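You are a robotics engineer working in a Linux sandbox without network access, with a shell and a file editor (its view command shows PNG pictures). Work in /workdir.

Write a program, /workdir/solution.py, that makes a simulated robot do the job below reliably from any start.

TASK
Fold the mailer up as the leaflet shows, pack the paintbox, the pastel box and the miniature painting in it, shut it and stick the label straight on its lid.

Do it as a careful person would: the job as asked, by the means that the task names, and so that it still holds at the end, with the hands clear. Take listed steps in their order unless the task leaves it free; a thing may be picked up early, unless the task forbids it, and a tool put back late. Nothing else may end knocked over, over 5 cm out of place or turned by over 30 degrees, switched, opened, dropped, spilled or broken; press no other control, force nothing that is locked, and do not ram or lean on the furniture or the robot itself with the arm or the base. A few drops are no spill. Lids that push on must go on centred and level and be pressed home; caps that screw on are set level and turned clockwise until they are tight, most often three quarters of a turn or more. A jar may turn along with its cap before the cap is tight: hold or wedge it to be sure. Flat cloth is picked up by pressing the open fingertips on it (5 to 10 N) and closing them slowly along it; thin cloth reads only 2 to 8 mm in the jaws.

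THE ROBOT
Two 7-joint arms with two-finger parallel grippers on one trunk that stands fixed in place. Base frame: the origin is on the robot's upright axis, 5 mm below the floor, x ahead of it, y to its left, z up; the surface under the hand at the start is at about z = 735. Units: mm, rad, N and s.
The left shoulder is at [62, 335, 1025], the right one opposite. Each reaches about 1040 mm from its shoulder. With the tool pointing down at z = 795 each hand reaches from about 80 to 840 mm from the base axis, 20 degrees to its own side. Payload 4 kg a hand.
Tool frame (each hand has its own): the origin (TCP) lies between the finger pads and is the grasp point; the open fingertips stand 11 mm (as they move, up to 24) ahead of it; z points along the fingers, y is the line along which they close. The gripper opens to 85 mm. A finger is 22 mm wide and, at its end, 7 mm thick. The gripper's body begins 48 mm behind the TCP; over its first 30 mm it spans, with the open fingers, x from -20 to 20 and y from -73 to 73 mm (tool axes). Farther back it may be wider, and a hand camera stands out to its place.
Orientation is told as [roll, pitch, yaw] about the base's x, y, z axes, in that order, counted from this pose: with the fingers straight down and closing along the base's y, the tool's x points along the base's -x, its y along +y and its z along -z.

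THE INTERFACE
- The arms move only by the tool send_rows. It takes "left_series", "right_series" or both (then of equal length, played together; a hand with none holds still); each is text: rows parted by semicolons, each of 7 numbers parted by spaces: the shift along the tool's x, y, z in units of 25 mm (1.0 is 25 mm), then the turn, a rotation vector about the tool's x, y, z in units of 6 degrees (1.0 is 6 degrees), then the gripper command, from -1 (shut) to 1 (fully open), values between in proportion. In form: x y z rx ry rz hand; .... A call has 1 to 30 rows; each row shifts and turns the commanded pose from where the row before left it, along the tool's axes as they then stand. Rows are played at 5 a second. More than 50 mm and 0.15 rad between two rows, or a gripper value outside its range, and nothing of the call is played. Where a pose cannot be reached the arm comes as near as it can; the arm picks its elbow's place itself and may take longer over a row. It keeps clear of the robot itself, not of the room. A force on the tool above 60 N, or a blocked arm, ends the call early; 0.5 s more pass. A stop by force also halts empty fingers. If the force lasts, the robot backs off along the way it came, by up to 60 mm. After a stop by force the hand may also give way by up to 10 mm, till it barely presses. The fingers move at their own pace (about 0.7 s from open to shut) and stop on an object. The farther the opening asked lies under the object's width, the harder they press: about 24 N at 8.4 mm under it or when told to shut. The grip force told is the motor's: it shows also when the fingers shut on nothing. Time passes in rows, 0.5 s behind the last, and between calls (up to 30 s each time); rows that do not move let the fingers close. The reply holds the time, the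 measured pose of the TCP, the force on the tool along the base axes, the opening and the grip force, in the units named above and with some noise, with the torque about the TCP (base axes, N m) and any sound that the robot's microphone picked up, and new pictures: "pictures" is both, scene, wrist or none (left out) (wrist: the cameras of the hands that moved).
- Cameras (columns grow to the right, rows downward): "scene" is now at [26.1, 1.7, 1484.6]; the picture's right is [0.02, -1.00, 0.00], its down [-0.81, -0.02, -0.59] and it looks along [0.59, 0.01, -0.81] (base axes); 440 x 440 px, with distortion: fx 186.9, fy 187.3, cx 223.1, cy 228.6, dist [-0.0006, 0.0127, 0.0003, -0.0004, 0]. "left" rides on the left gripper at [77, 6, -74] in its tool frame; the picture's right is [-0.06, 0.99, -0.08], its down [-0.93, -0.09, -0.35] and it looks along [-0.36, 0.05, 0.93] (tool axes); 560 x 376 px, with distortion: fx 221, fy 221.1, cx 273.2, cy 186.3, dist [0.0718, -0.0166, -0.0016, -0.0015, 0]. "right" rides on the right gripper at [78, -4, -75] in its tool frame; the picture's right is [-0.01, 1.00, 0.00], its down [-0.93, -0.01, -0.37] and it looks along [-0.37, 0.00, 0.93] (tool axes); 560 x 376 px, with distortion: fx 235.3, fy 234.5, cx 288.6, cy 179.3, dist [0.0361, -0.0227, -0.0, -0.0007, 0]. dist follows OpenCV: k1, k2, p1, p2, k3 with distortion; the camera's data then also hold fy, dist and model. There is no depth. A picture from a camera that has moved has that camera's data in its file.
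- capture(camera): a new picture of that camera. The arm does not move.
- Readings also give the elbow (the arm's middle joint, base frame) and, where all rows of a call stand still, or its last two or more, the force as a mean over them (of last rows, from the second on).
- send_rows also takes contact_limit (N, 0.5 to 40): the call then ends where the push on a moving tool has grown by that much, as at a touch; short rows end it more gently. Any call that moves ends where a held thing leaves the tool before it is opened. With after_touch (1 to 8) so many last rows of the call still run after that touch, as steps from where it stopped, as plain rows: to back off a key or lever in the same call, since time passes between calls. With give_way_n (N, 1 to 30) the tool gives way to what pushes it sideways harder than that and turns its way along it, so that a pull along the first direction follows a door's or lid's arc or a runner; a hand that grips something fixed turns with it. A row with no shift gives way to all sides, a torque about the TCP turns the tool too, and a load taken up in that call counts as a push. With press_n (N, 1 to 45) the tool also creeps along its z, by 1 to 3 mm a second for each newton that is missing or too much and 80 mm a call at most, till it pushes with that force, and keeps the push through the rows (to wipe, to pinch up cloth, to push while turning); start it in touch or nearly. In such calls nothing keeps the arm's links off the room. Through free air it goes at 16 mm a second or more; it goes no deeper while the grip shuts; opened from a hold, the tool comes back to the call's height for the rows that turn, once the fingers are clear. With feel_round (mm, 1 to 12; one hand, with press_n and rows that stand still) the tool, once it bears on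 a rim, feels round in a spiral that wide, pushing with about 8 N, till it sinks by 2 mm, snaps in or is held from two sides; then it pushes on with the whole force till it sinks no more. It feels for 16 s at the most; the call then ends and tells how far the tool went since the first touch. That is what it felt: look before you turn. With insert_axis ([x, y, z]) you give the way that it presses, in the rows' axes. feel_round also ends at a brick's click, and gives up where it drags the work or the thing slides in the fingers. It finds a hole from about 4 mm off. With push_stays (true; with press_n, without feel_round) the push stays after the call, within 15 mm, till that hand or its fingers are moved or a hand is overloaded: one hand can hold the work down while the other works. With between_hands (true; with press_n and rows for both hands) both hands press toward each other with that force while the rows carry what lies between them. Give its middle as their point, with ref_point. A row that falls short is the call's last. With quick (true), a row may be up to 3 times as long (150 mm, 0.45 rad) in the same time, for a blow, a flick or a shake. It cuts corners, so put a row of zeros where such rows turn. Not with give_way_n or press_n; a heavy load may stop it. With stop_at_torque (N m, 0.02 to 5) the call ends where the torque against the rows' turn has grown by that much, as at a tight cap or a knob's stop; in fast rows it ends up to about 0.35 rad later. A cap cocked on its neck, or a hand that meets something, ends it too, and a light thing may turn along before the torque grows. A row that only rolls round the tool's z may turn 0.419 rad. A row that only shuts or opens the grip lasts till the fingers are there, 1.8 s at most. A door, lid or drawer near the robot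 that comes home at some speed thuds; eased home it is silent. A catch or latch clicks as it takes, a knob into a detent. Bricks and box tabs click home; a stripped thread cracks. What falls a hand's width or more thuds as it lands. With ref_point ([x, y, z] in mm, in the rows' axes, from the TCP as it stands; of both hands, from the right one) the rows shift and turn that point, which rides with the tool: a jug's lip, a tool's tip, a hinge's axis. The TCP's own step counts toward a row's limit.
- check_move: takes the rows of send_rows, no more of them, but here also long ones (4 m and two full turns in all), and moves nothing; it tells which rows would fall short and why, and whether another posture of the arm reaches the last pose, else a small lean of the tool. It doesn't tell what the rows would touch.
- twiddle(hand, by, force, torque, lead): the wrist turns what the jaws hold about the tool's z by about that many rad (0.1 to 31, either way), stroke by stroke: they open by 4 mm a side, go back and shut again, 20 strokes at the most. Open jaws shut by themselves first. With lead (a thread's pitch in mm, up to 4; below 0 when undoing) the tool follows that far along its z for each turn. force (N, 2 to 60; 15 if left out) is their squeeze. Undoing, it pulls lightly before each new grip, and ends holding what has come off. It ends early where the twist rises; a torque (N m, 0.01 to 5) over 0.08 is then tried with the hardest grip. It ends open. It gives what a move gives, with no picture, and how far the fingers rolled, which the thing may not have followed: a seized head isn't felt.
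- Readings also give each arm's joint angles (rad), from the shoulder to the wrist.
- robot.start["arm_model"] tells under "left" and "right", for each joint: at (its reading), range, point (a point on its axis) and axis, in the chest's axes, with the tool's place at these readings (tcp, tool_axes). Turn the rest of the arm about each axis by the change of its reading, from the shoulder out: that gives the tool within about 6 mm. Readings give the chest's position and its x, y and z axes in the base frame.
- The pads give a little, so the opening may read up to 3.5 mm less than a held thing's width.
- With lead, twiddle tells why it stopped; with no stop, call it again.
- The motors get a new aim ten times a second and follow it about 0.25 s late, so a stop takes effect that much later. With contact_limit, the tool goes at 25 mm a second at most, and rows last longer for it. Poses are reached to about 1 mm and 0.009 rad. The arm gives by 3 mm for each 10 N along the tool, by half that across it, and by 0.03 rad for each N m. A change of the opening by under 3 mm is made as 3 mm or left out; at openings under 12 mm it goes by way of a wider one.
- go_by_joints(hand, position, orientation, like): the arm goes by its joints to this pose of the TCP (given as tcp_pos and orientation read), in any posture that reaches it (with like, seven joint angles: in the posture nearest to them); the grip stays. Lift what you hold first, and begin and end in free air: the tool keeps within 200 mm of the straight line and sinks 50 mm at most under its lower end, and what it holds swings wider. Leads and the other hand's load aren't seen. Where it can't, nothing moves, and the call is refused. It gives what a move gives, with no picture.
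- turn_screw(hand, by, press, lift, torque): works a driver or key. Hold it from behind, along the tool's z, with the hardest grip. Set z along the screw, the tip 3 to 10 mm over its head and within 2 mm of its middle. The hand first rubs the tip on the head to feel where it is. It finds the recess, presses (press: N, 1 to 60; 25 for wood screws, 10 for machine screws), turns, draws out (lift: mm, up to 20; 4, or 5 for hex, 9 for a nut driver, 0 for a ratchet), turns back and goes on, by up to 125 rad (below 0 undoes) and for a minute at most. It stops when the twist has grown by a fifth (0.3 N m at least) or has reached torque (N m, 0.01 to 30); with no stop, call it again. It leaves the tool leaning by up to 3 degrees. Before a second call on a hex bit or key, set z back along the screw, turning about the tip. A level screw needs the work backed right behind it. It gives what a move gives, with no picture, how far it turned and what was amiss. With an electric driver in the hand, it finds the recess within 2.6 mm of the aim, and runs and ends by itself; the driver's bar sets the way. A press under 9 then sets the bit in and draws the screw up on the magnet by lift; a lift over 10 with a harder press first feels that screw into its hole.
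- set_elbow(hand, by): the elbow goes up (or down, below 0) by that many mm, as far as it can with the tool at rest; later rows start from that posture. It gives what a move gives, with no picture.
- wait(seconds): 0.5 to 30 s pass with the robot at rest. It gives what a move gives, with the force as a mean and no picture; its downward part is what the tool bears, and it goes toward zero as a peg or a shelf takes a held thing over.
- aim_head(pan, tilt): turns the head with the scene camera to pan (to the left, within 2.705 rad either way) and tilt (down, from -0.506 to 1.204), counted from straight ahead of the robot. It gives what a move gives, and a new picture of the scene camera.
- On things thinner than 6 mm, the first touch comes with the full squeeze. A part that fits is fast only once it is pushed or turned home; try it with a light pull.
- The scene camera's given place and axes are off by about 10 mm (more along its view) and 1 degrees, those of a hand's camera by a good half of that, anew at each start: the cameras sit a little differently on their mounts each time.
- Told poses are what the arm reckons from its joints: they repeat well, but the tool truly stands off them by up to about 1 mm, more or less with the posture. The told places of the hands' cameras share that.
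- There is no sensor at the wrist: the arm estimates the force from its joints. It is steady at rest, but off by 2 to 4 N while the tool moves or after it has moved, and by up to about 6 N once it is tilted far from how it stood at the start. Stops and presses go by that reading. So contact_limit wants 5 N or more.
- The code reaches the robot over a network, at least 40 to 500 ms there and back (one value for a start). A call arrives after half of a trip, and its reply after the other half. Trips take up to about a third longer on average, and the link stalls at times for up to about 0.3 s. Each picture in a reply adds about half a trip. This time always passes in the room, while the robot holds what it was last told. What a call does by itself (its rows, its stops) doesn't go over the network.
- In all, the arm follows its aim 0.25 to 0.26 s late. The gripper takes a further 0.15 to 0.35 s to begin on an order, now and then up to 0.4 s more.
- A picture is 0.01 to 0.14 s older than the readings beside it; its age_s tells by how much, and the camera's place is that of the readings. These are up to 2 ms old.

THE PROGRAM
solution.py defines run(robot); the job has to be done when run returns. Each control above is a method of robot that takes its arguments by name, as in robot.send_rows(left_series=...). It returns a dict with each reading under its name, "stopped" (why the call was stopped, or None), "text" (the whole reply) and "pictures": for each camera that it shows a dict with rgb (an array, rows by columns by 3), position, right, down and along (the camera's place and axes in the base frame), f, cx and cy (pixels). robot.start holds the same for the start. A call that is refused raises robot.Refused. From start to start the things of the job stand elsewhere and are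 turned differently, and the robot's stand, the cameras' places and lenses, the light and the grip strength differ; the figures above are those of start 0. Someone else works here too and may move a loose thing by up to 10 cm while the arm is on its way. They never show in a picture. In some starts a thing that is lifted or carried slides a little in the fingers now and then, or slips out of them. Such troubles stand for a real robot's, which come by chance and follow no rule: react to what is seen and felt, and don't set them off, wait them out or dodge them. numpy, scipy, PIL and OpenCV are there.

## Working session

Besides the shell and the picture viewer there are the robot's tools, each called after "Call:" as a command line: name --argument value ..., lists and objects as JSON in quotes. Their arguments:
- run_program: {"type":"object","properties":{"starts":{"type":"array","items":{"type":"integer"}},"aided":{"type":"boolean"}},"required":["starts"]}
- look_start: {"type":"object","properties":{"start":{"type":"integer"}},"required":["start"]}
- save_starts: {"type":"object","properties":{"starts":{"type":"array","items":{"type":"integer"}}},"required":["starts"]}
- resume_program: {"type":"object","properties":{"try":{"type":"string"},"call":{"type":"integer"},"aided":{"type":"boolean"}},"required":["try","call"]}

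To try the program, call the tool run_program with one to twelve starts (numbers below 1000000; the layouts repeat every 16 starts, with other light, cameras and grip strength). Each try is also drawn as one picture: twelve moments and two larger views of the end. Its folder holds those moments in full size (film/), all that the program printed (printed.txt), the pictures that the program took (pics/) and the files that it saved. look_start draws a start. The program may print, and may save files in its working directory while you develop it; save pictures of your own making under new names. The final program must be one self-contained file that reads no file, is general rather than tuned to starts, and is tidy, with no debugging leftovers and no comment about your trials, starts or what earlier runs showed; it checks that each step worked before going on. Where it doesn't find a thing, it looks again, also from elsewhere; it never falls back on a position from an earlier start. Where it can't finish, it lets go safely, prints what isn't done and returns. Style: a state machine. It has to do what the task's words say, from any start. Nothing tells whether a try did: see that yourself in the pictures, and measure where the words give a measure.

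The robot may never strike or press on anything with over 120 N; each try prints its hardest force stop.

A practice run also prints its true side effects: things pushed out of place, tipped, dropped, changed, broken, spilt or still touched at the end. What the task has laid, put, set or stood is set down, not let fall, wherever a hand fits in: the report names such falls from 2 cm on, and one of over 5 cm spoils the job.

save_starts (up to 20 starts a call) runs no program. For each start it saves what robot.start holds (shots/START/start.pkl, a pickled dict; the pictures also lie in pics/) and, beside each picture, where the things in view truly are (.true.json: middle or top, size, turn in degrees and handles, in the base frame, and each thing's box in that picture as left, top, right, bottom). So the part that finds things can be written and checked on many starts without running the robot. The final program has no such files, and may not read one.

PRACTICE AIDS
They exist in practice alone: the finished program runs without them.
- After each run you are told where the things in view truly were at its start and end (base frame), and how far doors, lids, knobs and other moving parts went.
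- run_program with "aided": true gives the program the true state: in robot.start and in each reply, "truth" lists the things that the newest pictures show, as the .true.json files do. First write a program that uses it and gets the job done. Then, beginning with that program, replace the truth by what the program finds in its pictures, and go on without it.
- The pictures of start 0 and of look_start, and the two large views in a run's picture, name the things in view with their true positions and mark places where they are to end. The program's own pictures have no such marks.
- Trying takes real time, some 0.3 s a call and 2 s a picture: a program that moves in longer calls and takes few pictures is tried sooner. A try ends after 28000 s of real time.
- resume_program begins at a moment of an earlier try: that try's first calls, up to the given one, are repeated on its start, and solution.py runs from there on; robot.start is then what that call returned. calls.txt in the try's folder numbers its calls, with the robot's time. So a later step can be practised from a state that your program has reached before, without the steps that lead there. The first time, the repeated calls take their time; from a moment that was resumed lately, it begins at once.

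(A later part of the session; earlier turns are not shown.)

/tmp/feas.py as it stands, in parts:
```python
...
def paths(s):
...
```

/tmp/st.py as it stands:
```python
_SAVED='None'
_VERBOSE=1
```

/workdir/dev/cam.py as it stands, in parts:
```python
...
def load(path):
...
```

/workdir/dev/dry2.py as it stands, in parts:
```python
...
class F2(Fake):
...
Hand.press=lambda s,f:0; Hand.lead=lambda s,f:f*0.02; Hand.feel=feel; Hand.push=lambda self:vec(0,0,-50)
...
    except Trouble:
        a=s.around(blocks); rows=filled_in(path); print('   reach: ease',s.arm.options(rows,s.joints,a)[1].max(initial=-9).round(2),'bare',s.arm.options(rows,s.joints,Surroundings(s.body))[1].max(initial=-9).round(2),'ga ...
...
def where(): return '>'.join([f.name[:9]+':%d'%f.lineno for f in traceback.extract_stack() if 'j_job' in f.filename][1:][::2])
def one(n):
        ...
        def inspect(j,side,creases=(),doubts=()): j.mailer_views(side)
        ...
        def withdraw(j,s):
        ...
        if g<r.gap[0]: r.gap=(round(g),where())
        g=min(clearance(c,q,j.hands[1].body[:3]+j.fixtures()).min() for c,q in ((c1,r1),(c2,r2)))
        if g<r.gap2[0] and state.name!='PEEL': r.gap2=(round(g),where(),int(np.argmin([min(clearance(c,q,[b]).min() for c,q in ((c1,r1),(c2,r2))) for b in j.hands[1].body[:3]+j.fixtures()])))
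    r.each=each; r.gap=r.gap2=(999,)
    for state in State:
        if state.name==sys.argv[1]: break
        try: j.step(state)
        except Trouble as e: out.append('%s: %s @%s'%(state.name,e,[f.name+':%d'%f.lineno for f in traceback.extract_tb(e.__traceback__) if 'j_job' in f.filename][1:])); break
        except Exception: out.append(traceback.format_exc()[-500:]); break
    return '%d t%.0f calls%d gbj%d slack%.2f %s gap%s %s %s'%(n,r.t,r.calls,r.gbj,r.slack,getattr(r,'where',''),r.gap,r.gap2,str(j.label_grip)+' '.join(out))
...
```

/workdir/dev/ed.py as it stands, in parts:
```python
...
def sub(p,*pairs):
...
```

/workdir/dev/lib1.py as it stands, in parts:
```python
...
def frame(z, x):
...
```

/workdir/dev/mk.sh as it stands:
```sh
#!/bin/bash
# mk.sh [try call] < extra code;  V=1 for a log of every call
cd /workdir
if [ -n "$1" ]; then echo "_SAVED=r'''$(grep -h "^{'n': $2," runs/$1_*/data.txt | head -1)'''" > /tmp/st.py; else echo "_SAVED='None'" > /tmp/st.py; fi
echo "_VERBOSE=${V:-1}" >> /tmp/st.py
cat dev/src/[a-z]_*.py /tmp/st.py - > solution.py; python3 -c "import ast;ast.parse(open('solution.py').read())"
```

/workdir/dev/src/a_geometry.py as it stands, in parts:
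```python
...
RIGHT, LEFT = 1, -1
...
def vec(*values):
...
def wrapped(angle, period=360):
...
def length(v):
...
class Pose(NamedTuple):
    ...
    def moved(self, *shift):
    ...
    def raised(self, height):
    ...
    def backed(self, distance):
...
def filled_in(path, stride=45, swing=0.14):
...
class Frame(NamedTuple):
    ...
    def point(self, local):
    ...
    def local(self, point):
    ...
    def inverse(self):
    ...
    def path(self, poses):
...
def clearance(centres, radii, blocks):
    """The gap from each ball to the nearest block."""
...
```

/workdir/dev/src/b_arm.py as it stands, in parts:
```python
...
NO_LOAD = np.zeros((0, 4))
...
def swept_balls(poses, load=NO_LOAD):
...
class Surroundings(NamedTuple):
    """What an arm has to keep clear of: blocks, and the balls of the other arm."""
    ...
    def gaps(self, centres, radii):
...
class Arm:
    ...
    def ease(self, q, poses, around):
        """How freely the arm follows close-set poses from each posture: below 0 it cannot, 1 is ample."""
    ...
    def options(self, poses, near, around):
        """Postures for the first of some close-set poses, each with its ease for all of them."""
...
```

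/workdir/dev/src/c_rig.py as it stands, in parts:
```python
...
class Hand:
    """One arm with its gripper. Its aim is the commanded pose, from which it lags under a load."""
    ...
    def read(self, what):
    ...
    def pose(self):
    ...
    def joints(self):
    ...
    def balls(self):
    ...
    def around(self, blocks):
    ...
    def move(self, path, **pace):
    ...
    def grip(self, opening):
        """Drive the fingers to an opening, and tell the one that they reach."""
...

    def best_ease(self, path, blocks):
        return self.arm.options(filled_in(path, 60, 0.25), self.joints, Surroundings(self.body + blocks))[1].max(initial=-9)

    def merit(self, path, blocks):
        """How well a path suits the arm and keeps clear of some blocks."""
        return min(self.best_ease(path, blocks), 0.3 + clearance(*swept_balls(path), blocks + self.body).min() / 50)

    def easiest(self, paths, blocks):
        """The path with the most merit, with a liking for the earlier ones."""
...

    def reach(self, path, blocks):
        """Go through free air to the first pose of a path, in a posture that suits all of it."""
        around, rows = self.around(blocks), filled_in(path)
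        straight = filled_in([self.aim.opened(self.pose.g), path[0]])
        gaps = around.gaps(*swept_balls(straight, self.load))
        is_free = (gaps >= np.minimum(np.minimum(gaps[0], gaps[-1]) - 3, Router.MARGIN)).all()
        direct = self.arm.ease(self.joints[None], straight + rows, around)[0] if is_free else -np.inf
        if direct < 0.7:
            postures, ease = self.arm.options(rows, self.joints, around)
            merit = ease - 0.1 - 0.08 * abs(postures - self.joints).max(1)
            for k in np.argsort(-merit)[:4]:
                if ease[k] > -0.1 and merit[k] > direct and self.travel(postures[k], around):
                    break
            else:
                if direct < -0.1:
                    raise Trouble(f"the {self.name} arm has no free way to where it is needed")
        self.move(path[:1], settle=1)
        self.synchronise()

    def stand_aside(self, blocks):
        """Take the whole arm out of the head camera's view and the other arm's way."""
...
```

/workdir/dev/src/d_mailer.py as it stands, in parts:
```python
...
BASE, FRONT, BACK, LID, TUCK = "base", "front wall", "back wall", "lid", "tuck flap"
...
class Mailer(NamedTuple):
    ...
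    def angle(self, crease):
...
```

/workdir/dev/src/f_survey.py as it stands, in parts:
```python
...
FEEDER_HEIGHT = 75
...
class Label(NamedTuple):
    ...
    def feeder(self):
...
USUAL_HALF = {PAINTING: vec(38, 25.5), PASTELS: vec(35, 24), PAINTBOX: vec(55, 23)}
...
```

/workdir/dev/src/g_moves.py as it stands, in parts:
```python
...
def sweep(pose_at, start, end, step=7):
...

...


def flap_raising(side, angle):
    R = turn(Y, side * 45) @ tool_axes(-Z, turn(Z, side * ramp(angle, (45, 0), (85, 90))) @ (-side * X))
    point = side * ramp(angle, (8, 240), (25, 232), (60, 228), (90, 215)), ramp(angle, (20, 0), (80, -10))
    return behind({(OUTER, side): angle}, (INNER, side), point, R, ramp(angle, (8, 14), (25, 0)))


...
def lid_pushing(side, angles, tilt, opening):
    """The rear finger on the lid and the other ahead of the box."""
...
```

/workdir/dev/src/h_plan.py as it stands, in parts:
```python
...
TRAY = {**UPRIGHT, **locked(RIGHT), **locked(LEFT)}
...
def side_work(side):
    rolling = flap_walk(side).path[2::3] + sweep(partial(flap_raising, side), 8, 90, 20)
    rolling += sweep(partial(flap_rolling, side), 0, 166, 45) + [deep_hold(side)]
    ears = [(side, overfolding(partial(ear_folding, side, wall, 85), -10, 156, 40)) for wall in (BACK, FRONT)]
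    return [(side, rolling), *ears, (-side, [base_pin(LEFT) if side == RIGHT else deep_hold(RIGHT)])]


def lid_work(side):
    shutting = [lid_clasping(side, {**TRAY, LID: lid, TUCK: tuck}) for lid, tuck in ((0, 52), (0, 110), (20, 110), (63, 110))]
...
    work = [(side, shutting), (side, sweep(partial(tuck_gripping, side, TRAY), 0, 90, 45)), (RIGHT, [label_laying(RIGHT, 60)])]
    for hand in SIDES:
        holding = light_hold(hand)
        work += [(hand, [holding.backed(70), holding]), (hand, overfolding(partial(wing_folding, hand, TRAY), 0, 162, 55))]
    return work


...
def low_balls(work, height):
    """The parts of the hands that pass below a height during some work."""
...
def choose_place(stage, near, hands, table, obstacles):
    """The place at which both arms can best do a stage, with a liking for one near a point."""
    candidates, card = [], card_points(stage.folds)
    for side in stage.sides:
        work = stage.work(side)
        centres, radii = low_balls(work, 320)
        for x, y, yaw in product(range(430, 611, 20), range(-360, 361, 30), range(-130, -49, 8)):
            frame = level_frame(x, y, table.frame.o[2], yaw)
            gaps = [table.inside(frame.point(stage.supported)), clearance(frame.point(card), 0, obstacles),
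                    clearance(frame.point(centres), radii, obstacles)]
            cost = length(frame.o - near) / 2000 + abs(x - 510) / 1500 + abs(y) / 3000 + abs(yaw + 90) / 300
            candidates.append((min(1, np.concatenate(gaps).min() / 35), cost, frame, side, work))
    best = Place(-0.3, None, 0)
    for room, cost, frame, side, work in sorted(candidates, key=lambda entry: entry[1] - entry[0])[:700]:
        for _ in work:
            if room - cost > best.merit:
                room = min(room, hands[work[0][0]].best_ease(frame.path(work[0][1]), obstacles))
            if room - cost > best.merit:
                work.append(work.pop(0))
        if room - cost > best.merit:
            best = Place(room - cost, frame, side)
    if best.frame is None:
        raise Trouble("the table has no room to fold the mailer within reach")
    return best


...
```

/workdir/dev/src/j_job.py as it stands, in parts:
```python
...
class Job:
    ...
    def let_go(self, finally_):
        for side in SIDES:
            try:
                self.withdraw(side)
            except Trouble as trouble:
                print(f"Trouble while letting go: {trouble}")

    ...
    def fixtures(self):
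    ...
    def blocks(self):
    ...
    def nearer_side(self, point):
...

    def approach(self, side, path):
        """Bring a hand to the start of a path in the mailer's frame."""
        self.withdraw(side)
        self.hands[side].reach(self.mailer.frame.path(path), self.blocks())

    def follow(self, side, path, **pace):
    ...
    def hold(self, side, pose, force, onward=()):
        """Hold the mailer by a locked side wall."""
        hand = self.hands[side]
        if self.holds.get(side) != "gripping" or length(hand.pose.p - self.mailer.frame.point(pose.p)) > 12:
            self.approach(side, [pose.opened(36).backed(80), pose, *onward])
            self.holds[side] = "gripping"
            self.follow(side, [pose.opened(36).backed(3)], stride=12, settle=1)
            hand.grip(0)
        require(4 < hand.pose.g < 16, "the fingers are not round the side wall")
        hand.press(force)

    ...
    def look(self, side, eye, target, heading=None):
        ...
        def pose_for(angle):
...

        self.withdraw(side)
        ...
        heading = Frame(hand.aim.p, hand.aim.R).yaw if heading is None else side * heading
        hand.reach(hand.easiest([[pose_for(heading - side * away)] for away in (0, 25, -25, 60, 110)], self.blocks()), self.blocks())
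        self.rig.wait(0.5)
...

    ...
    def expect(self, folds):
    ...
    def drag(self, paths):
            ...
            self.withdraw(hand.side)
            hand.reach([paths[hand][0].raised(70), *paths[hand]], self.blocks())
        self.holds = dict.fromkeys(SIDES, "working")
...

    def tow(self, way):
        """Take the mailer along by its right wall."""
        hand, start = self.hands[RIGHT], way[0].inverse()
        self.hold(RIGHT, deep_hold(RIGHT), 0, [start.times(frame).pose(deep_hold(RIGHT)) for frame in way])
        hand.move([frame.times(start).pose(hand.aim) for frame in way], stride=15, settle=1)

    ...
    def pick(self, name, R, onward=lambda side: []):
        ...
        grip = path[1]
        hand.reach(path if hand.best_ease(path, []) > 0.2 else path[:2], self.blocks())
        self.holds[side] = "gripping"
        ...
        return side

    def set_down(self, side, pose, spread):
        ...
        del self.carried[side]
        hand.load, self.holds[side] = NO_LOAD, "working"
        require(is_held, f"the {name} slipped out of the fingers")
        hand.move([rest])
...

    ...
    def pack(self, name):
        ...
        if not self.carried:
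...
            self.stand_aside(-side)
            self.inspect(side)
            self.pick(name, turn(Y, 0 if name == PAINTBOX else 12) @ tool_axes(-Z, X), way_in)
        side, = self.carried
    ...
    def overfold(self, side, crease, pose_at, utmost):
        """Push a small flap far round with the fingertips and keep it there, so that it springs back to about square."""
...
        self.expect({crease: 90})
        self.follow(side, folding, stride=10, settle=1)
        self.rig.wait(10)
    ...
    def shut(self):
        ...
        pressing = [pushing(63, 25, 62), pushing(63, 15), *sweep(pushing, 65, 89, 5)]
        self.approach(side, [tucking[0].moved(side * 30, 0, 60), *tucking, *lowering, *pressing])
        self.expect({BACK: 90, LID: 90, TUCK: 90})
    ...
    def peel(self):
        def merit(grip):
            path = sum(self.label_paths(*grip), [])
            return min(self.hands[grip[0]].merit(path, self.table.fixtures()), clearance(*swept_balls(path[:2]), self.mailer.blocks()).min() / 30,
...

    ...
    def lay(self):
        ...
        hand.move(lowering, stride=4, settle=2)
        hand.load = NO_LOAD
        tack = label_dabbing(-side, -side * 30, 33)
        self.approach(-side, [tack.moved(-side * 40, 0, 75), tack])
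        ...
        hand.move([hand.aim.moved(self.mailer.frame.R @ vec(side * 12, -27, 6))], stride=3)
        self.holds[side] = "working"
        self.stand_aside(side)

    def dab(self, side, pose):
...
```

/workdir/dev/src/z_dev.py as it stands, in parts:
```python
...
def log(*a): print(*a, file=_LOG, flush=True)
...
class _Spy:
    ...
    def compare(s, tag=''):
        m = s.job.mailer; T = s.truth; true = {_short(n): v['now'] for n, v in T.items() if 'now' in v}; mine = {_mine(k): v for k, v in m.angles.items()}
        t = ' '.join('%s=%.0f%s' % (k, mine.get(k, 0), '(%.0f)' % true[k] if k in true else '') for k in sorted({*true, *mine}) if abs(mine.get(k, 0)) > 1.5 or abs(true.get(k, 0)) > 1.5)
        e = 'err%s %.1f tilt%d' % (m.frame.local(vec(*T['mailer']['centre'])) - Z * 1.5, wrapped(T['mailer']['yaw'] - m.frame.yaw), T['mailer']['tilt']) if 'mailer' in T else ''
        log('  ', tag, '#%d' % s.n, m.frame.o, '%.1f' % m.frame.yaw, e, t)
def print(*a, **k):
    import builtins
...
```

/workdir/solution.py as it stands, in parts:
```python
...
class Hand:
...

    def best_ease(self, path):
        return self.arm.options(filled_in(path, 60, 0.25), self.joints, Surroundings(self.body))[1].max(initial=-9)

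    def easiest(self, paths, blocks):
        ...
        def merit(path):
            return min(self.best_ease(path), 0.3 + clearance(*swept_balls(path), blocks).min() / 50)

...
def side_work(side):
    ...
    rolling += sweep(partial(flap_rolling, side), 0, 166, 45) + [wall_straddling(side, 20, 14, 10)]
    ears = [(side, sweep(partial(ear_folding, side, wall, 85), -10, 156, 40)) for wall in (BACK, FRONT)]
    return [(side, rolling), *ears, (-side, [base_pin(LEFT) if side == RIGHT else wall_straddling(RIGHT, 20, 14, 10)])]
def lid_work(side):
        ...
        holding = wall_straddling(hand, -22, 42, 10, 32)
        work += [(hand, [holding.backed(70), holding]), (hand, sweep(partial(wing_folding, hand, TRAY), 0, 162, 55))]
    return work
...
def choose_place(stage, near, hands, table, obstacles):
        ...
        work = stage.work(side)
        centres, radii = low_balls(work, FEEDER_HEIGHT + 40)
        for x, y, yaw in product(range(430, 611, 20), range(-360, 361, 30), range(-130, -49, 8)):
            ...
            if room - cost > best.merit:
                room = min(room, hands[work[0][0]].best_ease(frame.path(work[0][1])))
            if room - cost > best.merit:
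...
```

```bash
cd /workdir; cat > /tmp/e3.py <<'E'
exec(open('/workdir/dev/ed.py').read())
sub('g','''def flap_raising(''','''def overfolding(pose_at, start, end, step=7):
    """The way in behind a small flap, and round with it."""
    return [pose_at(start, 18).backed(45), pose_at(start, 14), *sweep(pose_at, start, end, step)]


def flap_raising(''')
sub('h','sweep(partial(ear_folding, side, wall, 85), -10, 156, 40)','overfolding(partial(ear_folding, side, wall, 85), -10, 156, 40)',
'sweep(partial(wing_folding, hand, TRAY), 0, 162, 55)','overfolding(partial(wing_folding, hand, TRAY), 0, 162, 55)',
'low_balls(work, FEEDER_HEIGHT + 40)','low_balls(work, 320)','best_ease(frame.path(work[0][1]))','best_ease(frame.path(work[0][1]), obstacles)',
'''    work = [(side, shutting),''','''    shutting = [shutting[0].moved(side * 30, 0, 60), *shutting, *(lid_pushing(side, {**TRAY, LID: lid}, 5, 80) for lid in (65, 89))]
    work = [(side, shutting),''')
sub('c','''    def best_ease(self, path):
        return self.arm.options(filled_in(path, 60, 0.25), self.joints, Surroundings(self.body))''','''    def best_ease(self, path, blocks):
        return self.arm.options(filled_in(path, 60, 0.25), self.joints, Surroundings(self.body + blocks))''','min(self.best_ease(path), 0.3','min(self.best_ease(path, blocks), 0.3')
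sub('j','''        start, folding = pose_at(self.mailer.angle(crease), 11), sweep(pose_at, self.mailer.angle(crease), utmost)
        self.approach(side, [start.moved(side * 65, 0, 25), start, *folding])
        self.expect({crease: 90})
        self.follow(side, [start.moved(side * 35, 0, 0), start])
''','''        folding = overfolding(pose_at, self.mailer.angle(crease), utmost)
        self.approach(side, folding)
        self.expect({crease: 90})
''','hand.best_ease(path) > 0.2','hand.best_ease(path, []) > 0.2',
'''            self.inspect(-self.nearer_side(self.items[name].frame.o))
''','''            side = self.nearer_side(self.items[name].frame.o)
            self.stand_aside(-side)
            self.inspect(side)
''','''        self.stand_aside(side) if side not in self.holds else None
''','','tucking[0].moved(side * 60, 0, 70)','tucking[0].moved(side * 30, 0, 60)',
'''min(self.hands[grip[0]].best_ease(path), clearance(*swept_balls(path[:2]), self.table.fixtures() + self.mailer.blocks()).min() / 30)''',
'''min(self.hands[grip[0]].merit(path, self.table.fixtures()), clearance(*swept_balls(path[:2]), self.mailer.blocks()).min() / 30,
                       clearance(*swept_balls([path[-1].backed(40)]), self.label.feeder()[:1]).min() / 30)''')
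s=open('/workdir/dev/dry2.py').read()
s=s.replace("def where():","""_reach=Hand.reach
def reach(s,path,blocks):
    try: _reach(s,path,blocks)
    except Trouble:
        a=s.around(blocks); rows=filled_in(path); print('   reach: ease',s.arm.options(rows,s.joints,a)[1].max(initial=-9).round(2),'bare',s.arm.options(rows,s.joints,Surroundings(s.body))[1].max(initial=-9).round(2),'gap0',a.gaps(*swept_balls(path[:1])).min().round(),path[0].p,path[-1].p); raise
Hand.reach=reach
def where():""")
open('/workdir/dev/dry2.py','w').write(s)
E
python3 /tmp/e3.py; rm /tmp/places*; time timeout 570 python3 dev/dry2.py X 0 1 2 3 4 5 6 7
```

```text
0 t1423 calls639 gbj121 slack0.17 make_room:315 gap(23, raise_bac:468>approach:125) (5, lay:671, 9) (1, 75)
1 t120 calls66 gbj5 slack0.23 align:321>look:184 gap(50, align:321>look:184) (29, align:329>drag:358, 8) NoneALIGN_BLANK: the left arm has no free way to where it is needed @[align:329, drag_blank:343, drag:353]
2 t602 calls291 gbj53 slack0.13 align:329>drag:357 gap(12, raise_bac:468>approach:125) (17, align:329>drag:358, 8) NoneRIGHT_EARS: the right arm has no free way to where it is needed @[fold_ears:530, overfold:518, approach:125]
3 t1463 calls661 gbj131 slack0.20 make_room:315>look_down:232 gap(27, roll_side:550) (9, align:329>drag:352, 8) (1, 60)
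4 t1404 calls634 gbj132 slack0.04 make_room:315 gap(7, raise_bac:468>approach:125) (2, align:329>drag:352, 8) (1, 60)
5 t1266 calls590 gbj87 slack0.00 align:329 gap(-42, align:329) (20, align:329>drag:358, 8) (1, 75)
6 t80 calls36 gbj6 slack0.33 align:329>drag:358 gap(78, align:321>look:184) (37, make_room:315, 4) NoneALIGN_BLANK: the left arm has no free way to where it is needed @[align:321, mailer_views:191, look:184]
7 t1353 calls632 gbj116 slack0.09 crease_tu:579 gap(27, roll_side:550) (35, lay:679>withdraw:138, 8) (1, 60)
   reach: ease -0.13 bare 1.0 gap0 70.0 [471.2  69.3 821.2] [292.2  -6.2 751.6]
   reach: ease -0.34 bare 1.0 gap0 -32.0 [345.7 202.  808.1] [444.5 239.2 762.3]
   reach: ease -0.14 bare 1.0 gap0 -18.0 [267.3 -38.9 994.5] [267.3 -38.9 994.5]
real	5m26.582s
user	9m59.242s
sys	0m0.271s
```

```bash
cd /workdir; time timeout 570 python3 dev/dry2.py X 8 9 10 11 12 13 14 15; python3 - <<'E'
exec(open('/workdir/dev/lib.py').read())
L=pickle.load(open('/workdir/dev/layouts.pkl','rb'))
for n in range(16):
    try: P=eval(open(f'/tmp/places{n}.txt').read(),{**globals(),'array':np.array})
    except: continue
    f=L[n][2]['label feeder']
    print(n,*['%.2f(%d,%d,%d)%+d'%(p.merit,*p.frame.o[:2],round(p.frame.yaw),p.side) for p in P],'feeder',f['centre'][:2],f['yaw'])
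E
```

```text
8 t1406 calls657 gbj113 slack0.15 crease_fr:504>look:184 gap(0, align:329) (26, align:329, 9) (1, 60)
9 t1424 calls649 gbj133 slack0.21 crease_fr:504>look:184 gap(27, roll_side:550) (46, align:329>drag:358, 8) (1, 60)
10 t1348 calls617 gbj115 slack0.04 lay:679>withdraw:138 gap(27, roll_side:550) (37, align:329>drag:358, 8) (1, 45)
11 t1432 calls660 gbj116 slack0.05 align:329>drag:357 gap(22, raise_bac:468>approach:125) (40, align:329>drag:358, 8) (1, 75)
12 t1445 calls654 gbj124 slack0.10 peel:657 gap(27, roll_side:550) (28, align:329, 8) (1, 60)
13 t1371 calls629 gbj113 slack0.05 lay:679>withdraw:138 gap(27, roll_side:550) (-13, make_room:315, 4) (-1, 75)
14 t1368 calls626 gbj110 slack0.13 lay:669 gap(27, roll_side:550) (13, make_room:315, 4) (1, 60)
15 t1362 calls624 gbj122 slack0.07 lay:669 gap(27, roll_side:550) (33, fold_ears:530>follow:129, 4) (1, 60)
0 0.68(470,120,-66)-1 0.64(550,240,-114)+1 0.73(610,30,-74)-1 0.50(470,0,-82)-1 feeder [546.0, -245.0] -100.0
1 0.67(450,-90,-114)+1 0.78(530,60,-90)+1 0.80(530,-60,-90)-1 0.62(510,60,-74)-1 feeder [413.0, -507.0] -107.0
2 0.36(470,210,-58)-1 0.62(490,300,-106)+1 0.47(610,120,-74)-1 0.22(510,90,-90)-1 feeder [511.0, -134.0] -75.0
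real	5m21.941s
user	10m18.672s
sys	0m0.313s
Traceback (most recent call last):
  File "<stdin>", line 6, in <module>
KeyError: 'label feeder'
```

```bash
cd /workdir; cat > /tmp/e4.py <<'E'
exec(open('/workdir/dev/ed.py').read())
sub('c','''    def reach(self, path, blocks):
        """Go through free air to the first pose of a path, in a posture that suits all of it."""
        around, rows = self.around(blocks), filled_in(path)
''','''    def reach(self, path, blocks, other_stays=True):
        """Go through free air to the first pose of a path, in a posture that suits all of it."""
        around, rows = self.around(blocks), filled_in(path)
        later = around if other_stays else Surroundings(around.blocks)
''','straight + rows, around)','straight + rows, later)','self.arm.options(rows, self.joints, around)','self.arm.options(rows, self.joints, later)',
'''            merit = ease - 0.1 -''','''            ease = np.minimum(ease, self.arm.ease(postures, [], around)) if len(postures) else ease
            merit = ease - 0.1 -''')
sub('j','''        self.withdraw(side)
        self.hands[side].reach(self.mailer.frame.path(path), self.blocks())
''','''        self.reach(side, self.mailer.frame.path(path))
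''','''    def approach(self, side, path):''','''    def reach(self, side, path):
        """Bring a hand to the start of a path; the other one makes way, unless it is at work."""
        self.withdraw(side)
        if -side not in self.holds and Surroundings([], *self.hands[-side].balls()).gaps(*swept_balls(path)).min() < 90:
            self.stand_aside(-side)
        self.hands[side].reach(path, self.blocks())

    def approach(self, side, path):''',
'''hand.reach(hand.easiest([[pose_for(heading - side * away)] for away in (0, 25, -25, 60, 110)], self.blocks()), self.blocks())''',
'''self.reach(side, hand.easiest([[pose_for(heading - side * away)] for away in (0, 25, -25, 60, 110)], self.blocks()))''',
'*paths[hand]], self.blocks())','*paths[hand]], self.blocks(), other_stays=False)',
'''        hand = self.hands[side]
        if self.holds.get(side) != "gripping" or length(hand.pose.p - self.mailer.frame.point(pose.p)) > 12:''',
'''        hand, path = self.hands[side], self.mailer.frame.path([pose, *onward])
        is_there = self.holds.get(side) == "gripping" and length(hand.pose.p - path[0].p) < 12
        if not is_there or hand.arm.ease(hand.joints[None], path[1:], Surroundings(hand.body))[0] < 0.2:''',
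'''        hand, start = self.hands[RIGHT], way[0].inverse()
''','''        hand, start = self.hands[RIGHT], way[0].inverse()
        self.stand_aside(LEFT)
''',
'''        hand.load = NO_LOAD
        tack''','''        hand.load, self.holds[side] = NO_LOAD, "working"
        tack''','''        self.holds[side] = "working"
        self.stand_aside(side)
''','''        hand.move([hand.aim.backed(25).raised(25)])
        del self.holds[side]
        self.stand_aside(side)
''')
s=open('/workdir/dev/dry2.py').read()
s=s.replace("path[0].p,path[-1].p)","[round(clearance(*swept_balls(path[:1]),[b]).min()) for b in a.blocks],path[0].p,path[-1].p,flush=True)")
open('/workdir/dev/dry2.py','w').write(s)
E
python3 /tmp/e4.py; time timeout 570 python3 dev/dry2.py X 1 2 5 6 8
```

```text
1 t88 calls50 gbj4 slack0.25 make_room:322>look_down:239>reach:127 gap(499, make_room:322) (54, make_room:322>withdraw:141, 4) Nonembda paths: min(hand.merit(path, self.fixtures()) for hand, path in paths.items())))
                  ^^^^^^^^^^^^^^^^^^^^^^^^^^^^^^^^^^^^^^^^^^^^^^^^^^^^^^^^^^^^^^^^^^^^^^^^^^^^^^^^^^^^^^^^^^
  File "/workdir/dev/src/j_job.py", line 360, in drag
    hand.reach([paths[hand][0].raised(70), *paths[hand]], self.blocks(), other_stays=False)
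    ~~~~~~~~~~^^^^^^^^^^^^^^^^^^^^^^^^^^^^^^^^^^^^^^^^^^^^^^^^^^^^^^^^^^^^^^^^^^^^^^^^^^^^^
TypeError: reach() got an unexpected keyword argument other_stays

2 t117 calls54 gbj8 slack0.32 align:328>look:191 gap(557, make_room:322) (70, make_room:322>set_down:410, 4) Nonembda paths: min(hand.merit(path, self.fixtures()) for hand, path in paths.items())))
                  ^^^^^^^^^^^^^^^^^^^^^^^^^^^^^^^^^^^^^^^^^^^^^^^^^^^^^^^^^^^^^^^^^^^^^^^^^^^^^^^^^^^^^^^^^^
  File "/workdir/dev/src/j_job.py", line 360, in drag
    hand.reach([paths[hand][0].raised(70), *paths[hand]], self.blocks(), other_stays=False)
    ~~~~~~~~~~^^^^^^^^^^^^^^^^^^^^^^^^^^^^^^^^^^^^^^^^^^^^^^^^^^^^^^^^^^^^^^^^^^^^^^^^^^^^^
TypeError: reach() got an unexpected keyword argument other_stays

5 t74 calls35 gbj3 slack0.23 make_room:322>set_down:405 gap(533, make_room:322>look_down:239>reach:127) (65, make_room:322>withdraw:141, 4) Nonembda paths: min(hand.merit(path, self.fixtures()) for hand, path in paths.items())))
                  ^^^^^^^^^^^^^^^^^^^^^^^^^^^^^^^^^^^^^^^^^^^^^^^^^^^^^^^^^^^^^^^^^^^^^^^^^^^^^^^^^^^^^^^^^^
  File "/workdir/dev/src/j_job.py", line 360, in drag
    hand.reach([paths[hand][0].raised(70), *paths[hand]], self.blocks(), other_stays=False)
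    ~~~~~~~~~~^^^^^^^^^^^^^^^^^^^^^^^^^^^^^^^^^^^^^^^^^^^^^^^^^^^^^^^^^^^^^^^^^^^^^^^^^^^^^
TypeError: reach() got an unexpected keyword argument other_stays

6 t42 calls21 gbj3 slack0.37 make_room:322>look_down:239>reach:127 gap(497, align:328>look:191) (37, make_room:322, 4) Nonembda paths: min(hand.merit(path, self.fixtures()) for hand, path in paths.items())))
                  ^^^^^^^^^^^^^^^^^^^^^^^^^^^^^^^^^^^^^^^^^^^^^^^^^^^^^^^^^^^^^^^^^^^^^^^^^^^^^^^^^^^^^^^^^^
  File "/workdir/dev/src/j_job.py", line 360, in drag
    hand.reach([paths[hand][0].raised(70), *paths[hand]], self.blocks(), other_stays=False)
    ~~~~~~~~~~^^^^^^^^^^^^^^^^^^^^^^^^^^^^^^^^^^^^^^^^^^^^^^^^^^^^^^^^^^^^^^^^^^^^^^^^^^^^^
TypeError: reach() got an unexpected keyword argument other_stays

8 t99 calls54 gbj8 slack0.20 make_room:322>set_down:405 gap(527, make_room:322) (60, make_room:322>look_down:239>reach:127, 6) Nonembda paths: min(hand.merit(path, self.fixtures()) for hand, path in paths.items())))
                  ^^^^^^^^^^^^^^^^^^^^^^^^^^^^^^^^^^^^^^^^^^^^^^^^^^^^^^^^^^^^^^^^^^^^^^^^^^^^^^^^^^^^^^^^^^
  File "/workdir/dev/src/j_job.py", line 360, in drag
    hand.reach([paths[hand][0].raised(70), *paths[hand]], self.blocks(), other_stays=False)
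    ~~~~~~~~~~^^^^^^^^^^^^^^^^^^^^^^^^^^^^^^^^^^^^^^^^^^^^^^^^^^^^^^^^^^^^^^^^^^^^^^^^^^^^^
TypeError: reach() got an unexpected keyword argument other_stays

real	0m12.964s
user	0m21.566s
sys	0m0.142s
```

```bash
cd /workdir; sed -i 's/def reach(s,path,blocks):/def reach(s,path,blocks,**k):/; s/try: _reach(s,path,blocks)/try: _reach(s,path,blocks,**k)/; s/traceback.format_exc()\[-500:\]/"|".join(l.strip()[-90:] for l in traceback.format_exc().split("\\n")[-6:] if "^^" not in l)/' dev/dry2.py; timeout 570 python3 dev/dry2.py X 1 2 5 6 8
```

```text
1 t1491 calls671 gbj127 slack0.10 align:336>drag:364 gap(27, roll_side:558) (29, align:336>drag:365, 8) (1, 75)
2 t1522 calls681 gbj138 slack0.02 shut:619>reach:127 gap(4, fold_ears:538>follow:135) (8, pack:430>withdraw:143, 8) (1, 60)
5 t1369 calls621 gbj113 slack0.06 shut:619>reach:127 gap(27, roll_side:558) (20, align:336>drag:365, 8) (1, 75)
6 t1501 calls661 gbj145 slack0.04 shut:619>reach:127 gap(27, roll_side:558) (-46, pack:432, 4) (-1, 75)
8 t1455 calls669 gbj126 slack0.15 crease_fr:512>look:191 gap(26, raise_fro:469) (26, align:336, 9) (1, 60)
```

```bash
cd /workdir; python3 - <<'E'
exec(open('/workdir/dev/ed.py').read())
sub('z',"""        log('  ', tag, '#%d' % s.n, m.frame.o, '%.1f' % m.frame.yaw, e, t)
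""","""        t += ''.join(' %s%s y%.0f t%d' % (k[:3], m.frame.local(vec(*T[k]['centre'])).round().astype(int), wrapped(T[k]['yaw'] - m.frame.yaw), T[k]['tilt']) for k in (*USUAL_HALF, 'label') if k in T and length(m.frame.local(vec(*T[k]['centre']))) < 130)
        log('  ', tag, '#%d' % s.n, m.frame.o[:2].round(), '%.1f' % m.frame.yaw, e, t)
""","if abs(mine.get(k, 0)) > 1.5 or abs(true.get(k, 0)) > 1.5)","if (abs(mine.get(k, 0)) > 1.5 or abs(true.get(k, 0)) > 1.5) and k not in map(_mine, s.job.locked_creases))")
E
cat > dev/s.sh <<'E'
#!/bin/bash
# s.sh NNN : troubles and ends of all starts of a run
for d in /workdir/runs/$1_*; do echo "## ${d##*/}"; grep -v '^    \.' $d/log.txt | awk '/^==/{s=$2" "$3} /^!!|refused|Error/{print s": "$0} /^end/{print s" | "$0}' | sed 's/!! Trouble while[^:]*://' | cut -c1-${W:-150} | uniq; done
E
chmod +x dev/s.sh; dev/mk.sh </dev/null
```

```text
(no output)
```

Call:
run_program --starts '[41,42,45,47,49]' --aided true

```text
start 41: the program ran to its end; ended at 1845 s after 831 calls; force stops 0; side effects: none; picture: runs/057_start41/film.png
truly, at the start (base frame, mm): mailer middle [438.0, -150.0, 732.0], turned -93.0 degrees; paintbox middle [631.0, 302.0, 739.0], turned -5.0 degrees; mailer inside top [442.0, -150.0, 734.0], turned -93.0 degrees; pastel box middle [715.0, 213.0, 739.0], turned -106.0 degrees; miniature painting middle [696.0, 71.0, 738.0], turned 165.0 degrees; label middle [471.0, -498.0, 806.0], turned -88.0 degrees; mailer left inner wall middle [450.0, 59.0, 732.0], turned to 0.0 degrees (shut 90.0, open 0.0); mailer right back ear middle [523.0, -276.0, 732.0], turned to 0.0 degrees (shut 90.0, open 0.0); mailer right outer wall middle [431.0, -284.0, 732.0], turned to -0.0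 degrees (shut 90.0, open 0.0); mailer left wall top middle [448.0, 21.0, 732.0], turned to 0.0 degrees (shut 90.0, open 0.0); mailer right wall top middle [429.0, -322.0, 732.0], turned to 0.0 degrees (shut 90.0, open 0.0); mailer right inner wall middle [427.0, -359.0, 732.0], turned to 0.0 degrees (shut 90.0, open 0.0); mailer back wall middle [531.0, -156.0, 732.0], turned to -0.0 degrees (shut 90.0, open 0.0); mailer left outer wall middle [446.0, -17.0, 732.0], turned to -0.0 degrees (shut 90.0, open 0.0); mailer right front ear middle [341.0, -265.0, 732.0], turned to -0.0 degrees (shut 90.0, open 0.0); mailer right lid wing middle [615.0, -274.0, 732.0], turned to 0.0 degrees (shut 90.0, open 0.0)
truly, at the end (base frame, mm): mailer middle [514.0, -86.0, 732.0], turned -56.0 degrees; paintbox middle [710.0, 278.0, 739.0], turned -5.0 degrees; mailer inside top [517.0, -84.0, 734.0], turned -56.0 degrees; pastel box middle [499.0, 393.0, 739.0], turned -107.0 degrees; miniature painting middle [656.0, 430.0, 738.0], turned 165.0 degrees; label middle [471.0, -498.0, 806.0], turned -88.0 degrees; mailer right wall top middle [567.0, -165.0, 802.0], turned to 89.3 degrees (shut 90.0, open 0.0); mailer right front ear middle [541.0, -183.0, 766.0], turned to 89.5 degrees (shut 90.0, open 0.0); mailer right inner wall middle [565.0, -162.0, 768.0], turned to 90.2 degrees (shut 90.0, open 0.0); mailer right outer wall middle [569.0, -168.0, 767.0], turned to 89.6 degrees (shut 90.0, open 0.0); mailer right lid wing middle [626.0, -147.0, 858.0], turned to 0.0 degrees (shut 90.0, open 0.0); mailer front wall middle [466.0, -118.0, 767.0], turned to 90.4 degrees (shut 90.0, open 0.0); mailer lid middle [563.0, -53.0, 858.0], turned to -0.3 degrees (shut 90.0, open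 0.0); mailer back wall middle [562.0, -54.0, 767.0], turned to 89.3 degrees (shut 90.0, open 0.0); mailer tuck flap middle [564.0, -53.0, 945.0], turned to 0.9 degrees (shut 90.0, open 0.0); mailer left lid wing middle [500.0, 41.0, 858.0], turned to 0.0 degrees (shut 90.0, open 0.0)
truly, parts that move: mailer left inner wall turns from 90 (shut) to 0 (open) degrees: 0 at the start, 0 to 0.6 on the way, 0 at the end; mailer right back ear turns from 90 (shut) to 0 (open) degrees: 0 at the start, -29.5 to 154.3 on the way, 89.6 at the end; mailer right outer wall turns from 90 (shut) to 0 (open) degrees: -0 at the start, -0 to 90.9 on the way, 89.6 at the end; mailer left wall top turns from 90 (shut) to 0 (open) degrees: 0 at the start, -0.5 to 0 on the way, -0 at the end; mailer right wall top turns from 90 (shut) to 0 (open) degrees: 0 at the start, -0.2 to 94.9 on the way, 89.3 at the end; mailer right inner wall turns from 90 (shut) to 0 (open) degrees: 0 at the start, 0 to 118.4 on the way, 90.2 at the end; mailer back wall turns from 90 (shut) to 0 (open) degrees: -0 at the start, -0 to 148.7 on the way, 89.3 at the end; mailer left outer wall turns from 90 (shut) to 0 (open) degrees: -0 at the start, -0 to 1 on the way, 0 at the end

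start 42: the program ran to its end; ended at 1793 s after 941 calls; force stops 0; side effects: none; picture: runs/057_start42/film.png
truly, at the start (base frame, mm): mailer middle [509.0, -20.0, 725.0], turned -126.0 degrees; paintbox middle [496.0, 319.0, 732.0], turned 173.0 degrees; mailer inside top [513.0, -23.0, 727.0], turned -126.0 degrees; pastel box middle [610.0, 398.0, 731.0], turned 58.0 degrees; miniature painting middle [427.0, 216.0, 732.0], turned 166.0 degrees; label middle [702.0, -356.0, 799.0], turned -75.0 degrees; mailer left inner wall middle [631.0, 150.0, 725.0], turned to 0.0 degrees (shut 90.0, open 0.0); mailer left front ear middle [506.0, 131.0, 725.0], turned to -0.0 degrees (shut 90.0, open 0.0); mailer left wall top middle [609.0, 119.0, 725.0], turned to 0.0 degrees (shut 90.0, open 0.0); mailer left outer wall middle [587.0, 88.0, 725.0], turned to -0.0 degrees (shut 90.0, open 0.0); mailer right outer wall middle [432.0, -129.0, 725.0], turned to -0.0 degrees (shut 90.0, open 0.0); mailer right wall top middle [409.0, -160.0, 725.0], turned to 0.0 degrees (shut 90.0, open 0.0); mailer right front ear middle [365.0, -65.0, 725.0], turned to -0.0 degrees (shut 90.0, open 0.0); mailer right back ear middle [513.0, -172.0, 725.0], turned to 0.0 degrees (shut 90.0, open 0.0); mailer right inner wall middle [387.0, -191.0, 725.0], turned to 0.0 degrees (shut 90.0, open 0.0); mailer front wall middle [434.0, 33.0, 725.0], turned to 0.0 degrees (shut 90.0, open 0.0)
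truly, at the end (base frame, mm): mailer middle [501.0, 63.0, 725.0], turned -73.0 degrees; label middle [507.0, 38.0, 795.0], turned -73.0 degrees
truly, parts that move: mailer left inner wall turns from 90 (shut) to 0 (open) degrees: 0 at the start, 0 to 109.9 on the way, 92.5 at the end; mailer left front ear turns from 90 (shut) to 0 (open) degrees: -0 at the start, -20.3 to 155.8 on the way, 89.5 at the end; mailer left wall top turns from 90 (shut) to 0 (open) degrees: 0 at the start, -0.3 to 98.7 on the way, 86.9 at the end; mailer left outer wall turns from 90 (shut) to 0 (open) degrees: -0 at the start, -0.1 to 90.3 on the way, 89.6 at the end; mailer right outer wall turns from 90 (shut) to 0 (open) degrees: -0 at the start, -0 to 91.2 on the way, 89.6 at the end; mailer right wall top turns from 90 (shut) to 0 (open) degrees: 0 at the start, -0.1 to 94.5 on the way, 91.4 at the end; mailer right front ear turns from 90 (shut) to 0 (open) degrees: -0 at the start, -20.3 to 161.1 on the way, 89.5 at the end; mailer right back ear turns from 90 (shut) to 0 (open) degrees: 0 at the start, -26.9 to 156.2 on the way, 89.5 at the end

start 45: the program ran to its end; ended at 2046 s after 1041 calls; force stops 0; side effects: none; picture: runs/057_start45/film.png
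truly, at the start (base frame, mm): mailer middle [481.0, -44.0, 729.0], turned -90.0 degrees; paintbox middle [386.0, 335.0, 735.0], turned 157.0 degrees; mailer inside top [485.0, -44.0, 731.0], turned -90.0 degrees; pastel box middle [543.0, 290.0, 736.0], turned 163.0 degrees; miniature painting middle [665.0, 156.0, 735.0], turned -76.0 degrees; label middle [646.0, -337.0, 803.0], turned -49.0 degrees; mailer left inner wall middle [481.0, 166.0, 729.0], turned to 0.0 degrees (shut 90.0, open 0.0); mailer left wall top middle [481.0, 128.0, 729.0], turned to 0.0 degrees (shut 90.0, open 0.0); mailer left outer wall middle [481.0, 90.0, 729.0], turned to -0.0 degrees (shut 90.0, open 0.0); mailer left back ear middle [572.0, 77.0, 729.0], turned to 0.0 degrees (shut 90.0, open 0.0); mailer left front ear middle [390.0, 77.0, 729.0], turned to -0.0 degrees (shut 90.0, open 0.0); mailer right outer wall middle [481.0, -177.0, 729.0], turned to -0.0 degrees (shut 90.0, open 0.0); mailer right back ear middle [572.0, -164.0, 729.0], turned to 0.0 degrees (shut 90.0, open 0.0); mailer right wall top middle [481.0, -215.0, 729.0], turned to 0.0 degrees (shut 90.0, open 0.0); mailer right inner wall middle [481.0, -253.0, 729.0], turned to 0.0 degrees (shut 90.0, open 0.0); mailer left lid wing middle [664.0, 70.0, 729.0], turned to 0.0 degrees (shut 90.0, open 0.0)
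truly, at the end (base frame, mm): mailer middle [516.0, 67.0, 729.0], turned -79.0 degrees; paintbox middle [506.0, 63.0, 769.0], turned 102.0 degrees; pastel box middle [514.0, 65.0, 754.0], turned -168.0 degrees; miniature painting middle [514.0, 65.0, 738.0], turned -169.0 degrees; label middle [646.0, -337.0, 803.0], turned -49.0 degrees; mailer right wall top middle [535.0, -26.0, 800.0], turned to 86.4 degrees (shut 90.0, open 0.0); mailer right front ear middle [503.0, -33.0, 763.0], turned to 89.5 degrees (shut 90.0, open 0.0); mailer right lid wing middle [567.0, -11.0, 856.0], turned to 91.5 degrees (shut 90.0, open 0.0); mailer right inner wall middle [534.0, -23.0, 765.0], turned to 93.0 degrees (shut 90.0, open 0.0); mailer right outer wall middle [535.0, -30.0, 765.0], turned to 89.6 degrees (shut 90.0, open 0.0); mailer front wall middle [459.0, 55.0, 764.0], turned to 89.6 degrees (shut 90.0, open 0.0); mailer tuck flap middle [578.0, 79.0, 942.0], turned to 0.8 degrees (shut 90.0, open 0.0); mailer lid middle [575.0, 79.0, 855.0], turned to -1.3 degrees (shut 90.0, open 0.0); mailer left lid wing middle [533.0, 156.0, 856.0], turned to 95.7 degrees (shut 90.0, open 0.0); mailer back wall middle [573.0, 78.0, 764.0], turned to 89.3 degrees (shut 90.0, open 0.0); mailer left wall top middle [497.0, 160.0, 800.0], turned to 85.4 degrees (shut 90.0, open 0.0)
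truly, parts that move: mailer left inner wall turns from 90 (shut) to 0 (open) degrees: 0 at the start, 0 to 110.6 on the way, 94 at the end; mailer left wall top turns from 90 (shut) to 0 (open) degrees: 0 at the start, -0.2 to 98.8 on the way, 85.4 at the end; mailer left outer wall turns from 90 (shut) to 0 (open) degrees: -0 at the start, -3.1 to 90.3 on the way, 89.6 at the end; mailer left back ear turns from 90 (shut) to 0 (open) degrees: 0 at the start, -27.8 to 152.3 on the way, 89.5 at the end; mailer left front ear turns from 90 (shut) to 0 (open) degrees: -0 at the start, -22.9 to 153.8 on the way, 89.5 at the end; mailer right outer wall turns from 90 (shut) to 0 (open) degrees: -0 at the start, -0 to 90.9 on the way, 89.6 at the end; mailer right back ear turns from 90 (shut) to 0 (open) degrees: 0 at the start, -27.8 to 154.7 on the way, 89.5 at the end; mailer right wall top turns from 90 (shut) to 0 (open) degrees: 0 at the start, -0.2 to 94.8 on the way, 86.4 at the end

start 47: the program ran to its end; ended at 743 s after 370 calls; force stops 0; side effects: none; picture: runs/057_start47/film.png
truly, at the start (base frame, mm): mailer middle [397.0, -26.0, 728.0], turned -89.0 degrees; paintbox middle [585.0, 221.0, 734.0], turned -107.0 degrees; mailer inside top [401.0, -26.0, 729.0], turned -89.0 degrees; pastel box middle [473.0, 367.0, 734.0], turned -70.0 degrees; miniature painting middle [643.0, 422.0, 735.0], turned 37.0 degrees; label middle [447.0, -392.0, 801.0], turned -101.0 degrees; mailer right back ear middle [490.0, -145.0, 728.0], turned to 0.0 degrees (shut 90.0, open 0.0); mailer right lid wing middle [582.0, -136.0, 728.0], turned to 0.0 degrees (shut 90.0, open 0.0); mailer right outer wall middle [399.0, -160.0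, 728.0], turned to -0.0 degrees (shut 90.0, open 0.0); mailer right wall top middle [400.0, -198.0, 728.0], turned to 0.0 degrees (shut 90.0, open 0.0); mailer right inner wall middle [401.0, -236.0, 728.0], turned to 0.0 degrees (shut 90.0, open 0.0); mailer back wall middle [490.0, -25.0, 728.0], turned to -0.0 degrees (shut 90.0, open 0.0); mailer left inner wall middle [394.0, 184.0, 728.0], turned to 0.0 degrees (shut 90.0, open 0.0); mailer lid middle [581.0, -23.0, 728.0], turned to -0.0 degrees (shut 90.0, open 0.0); label feeder middle [482.0, -398.0, 764.0], turned -101.0 degrees; mailer left wall top middle [394.0, 146.0, 728.0], turned to 0.0 degrees (shut 90.0, open 0.0)
truly, at the end (base frame, mm): mailer middle [521.0, 117.0, 728.0], turned -78.0 degrees; paintbox middle [566.0, 562.0, 734.0], turned -107.0 degrees; mailer inside top [525.0, 118.0, 729.0], turned -78.0 degrees; pastel box middle [473.0, 426.0, 734.0], turned -70.0 degrees; miniature painting middle [643.0, 422.0, 735.0], turned 37.0 degrees; label middle [447.0, -392.0, 801.0], turned -101.0 degrees; mailer front wall middle [463.0, 105.0, 762.0], turned to 87.2 degrees (shut 90.0, open 0.0); mailer left front ear middle [433.0, 221.0, 761.0], turned to -10.4 degrees (shut 90.0, open 0.0); mailer back wall middle [584.0, 131.0, 762.0], turned to 78.4 degrees (shut 90.0, open 0.0); mailer left outer wall middle [493.0, 248.0, 728.0], turned to 0.0 degrees (shut 90.0, open 0.0); mailer left back ear middle [564.0, 249.0, 760.0], turned to -12.2 degrees (shut 90.0, open 0.0); mailer left lid wing middle [578.0, 245.0, 851.0], turned to 0.0 degrees (shut 90.0, open 0.0); mailer lid middle [602.0, 135.0, 851.0], turned to 0.1 degrees (shut 90.0, open 0.0); mailer left wall top middle [485.0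, 285.0, 728.0], turned to -0.1 degrees (shut 90.0, open 0.0); mailer right back ear middle [579.0, 34.0, 766.0], turned to 93.1 degrees (shut 90.0, open 0.0); mailer left inner wall middle [477.0, 322.0, 728.0], turned to 0.1 degrees (shut 90.0, open 0.0)
truly, parts that move: mailer right back ear turns from 90 (shut) to 0 (open) degrees: 0 at the start, -27.7 to 156.4 on the way, 93.1 at the end; mailer right lid wing turns from 90 (shut) to 0 (open) degrees: 0 at the start, 0 to 0 on the way, 0 at the end; mailer right outer wall turns from 90 (shut) to 0 (open) degrees: -0 at the start, -0 to 0.5 on the way, 0 at the end; mailer right wall top turns from 90 (shut) to 0 (open) degrees: 0 at the start, -0.1 to 0.9 on the way, 0.9 at the end; mailer right inner wall turns from 90 (shut) to 0 (open) degrees: 0 at the start, 0 to 0.1 on the way, 0.1 at the end; mailer back wall turns from 90 (shut) to 0 (open) degrees: -0 at the start, -0 to 147.7 on the way, 78.4 at the end; mailer left inner wall turns from 90 (shut) to 0 (open) degrees: 0 at the start, 0 to 0.3 on the way, 0.1 at the end; mailer lid turns from 90 (shut) to 0 (open) degrees: -0 at the start, -0 to 9.5 on the way, 0.1 at the end

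start 49: the program ran to its end; ended at 2660 s after 1238 calls; force stops 0; side effects: none; picture: runs/057_start49/film.png
truly, at the start (base frame, mm): mailer middle [604.0, -267.0, 725.0], turned 83.0 degrees; paintbox middle [571.0, 198.0, 731.0], turned -72.0 degrees; mailer inside top [600.0, -267.0, 726.0], turned 83.0 degrees; pastel box middle [598.0, 55.0, 732.0], turned 107.0 degrees; miniature painting middle [460.0, 154.0, 731.0], turned 58.0 degrees; label middle [379.0, -497.0, 798.0], turned -107.0 degrees; label feeder middle [413.0, -507.0, 761.0], turned -107.0 degrees; mailer left back ear middle [498.0, -375.0, 725.0], turned to 0.0 degrees (shut 90.0, open 0.0); mailer left lid wing middle [408.0, -356.0, 725.0], turned to 0.0 degrees (shut 90.0, open 0.0); mailer left wall top middle [582.0, -438.0, 725.0], turned to 0.0 degrees (shut 90.0, open 0.0); mailer left outer wall middle [587.0, -400.0, 725.0], turned to -0.0 degrees (shut 90.0, open 0.0); mailer left inner wall middle [577.0, -475.0, 725.0], turned to 0.0 degrees (shut 90.0, open 0.0); mailer right inner wall middle [631.0, -60.0, 725.0], turned to 0.0 degrees (shut 90.0, open 0.0); mailer back wall middle [512.0, -256.0, 725.0], turned to -0.0 degrees (shut 90.0, open 0.0); mailer right wall top middle [626.0, -97.0, 725.0], turned to 0.0 degrees (shut 90.0, open 0.0); mailer lid middle [422.0, -244.0, 725.0], turned to -0.0 degrees (shut 90.0, open 0.0)
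truly, at the end (base frame, mm): mailer middle [507.0, 60.0, 725.0], turned -74.0 degrees; paintbox middle [502.0, 55.0, 765.0], turned -74.0 degrees; pastel box middle [510.0, 59.0, 749.0], turned -164.0 degrees; miniature painting middle [507.0, 60.0, 734.0], turned 16.0 degrees; label middle [379.0, -497.0, 798.0], turned -107.0 degrees; mailer right wall top middle [533.0, -31.0, 795.0], turned to 86.5 degrees (shut 90.0, open 0.0); mailer right front ear middle [502.0, -40.0, 759.0], turned to 89.5 degrees (shut 90.0, open 0.0); mailer right lid wing middle [563.0, -13.0, 852.0], turned to 91.8 degrees (shut 90.0, open 0.0); mailer right inner wall middle [532.0, -28.0, 761.0], turned to 92.9 degrees (shut 90.0, open 0.0); mailer right outer wall middle [534.0, -35.0, 760.0], turned to 89.6 degrees (shut 90.0, open 0.0); mailer front wall middle [452.0, 44.0, 760.0], turned to 89.8 degrees (shut 90.0, open 0.0); mailer tuck flap middle [567.0, 77.0, 938.0], turned to 0.7 degrees (shut 90.0, open 0.0); mailer lid middle [565.0, 77.0, 851.0], turned to -1.1 degrees (shut 90.0, open 0.0); mailer left lid wing middle [517.0, 151.0, 852.0], turned to 95.7 degrees (shut 90.0, open 0.0); mailer back wall middle [563.0, 76.0, 760.0], turned to 89.4 degrees (shut 90.0, open 0.0); mailer left wall top middle [481.0, 152.0, 795.0], turned to 87.5 degrees (shut 90.0, open 0.0)
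truly, parts that move: mailer left back ear turns from 90 (shut) to 0 (open) degrees: 0 at the start, -27.8 to 154.5 on the way, 89.5 at the end; mailer left lid wing turns from 90 (shut) to 0 (open) degrees: 0 at the start, 0 to 161 on the way, 95.7 at the end; mailer left wall top turns from 90 (shut) to 0 (open) degrees: 0 at the start, -0.2 to 98.8 on the way, 87.5 at the end; mailer left outer wall turns from 90 (shut) to 0 (open) degrees: -0 at the start, -0.7 to 90.3 on the way, 89.6 at the end; mailer left inner wall turns from 90 (shut) to 0 (open) degrees: 0 at the start, 0 to 108.7 on the way, 91.9 at the end; mailer right inner wall turns from 90 (shut) to 0 (open) degrees: 0 at the start, 0 to 121.1 on the way, 92.9 at the end; mailer back wall turns from 90 (shut) to 0 (open) degrees: -0 at the start, -0 to 147.8 on the way, 89.4 at the end; mailer right wall top turns from 90 (shut) to 0 (open) degrees: 0 at the start, -0.1 to 94.8 on the way, 86.5 at the end
```

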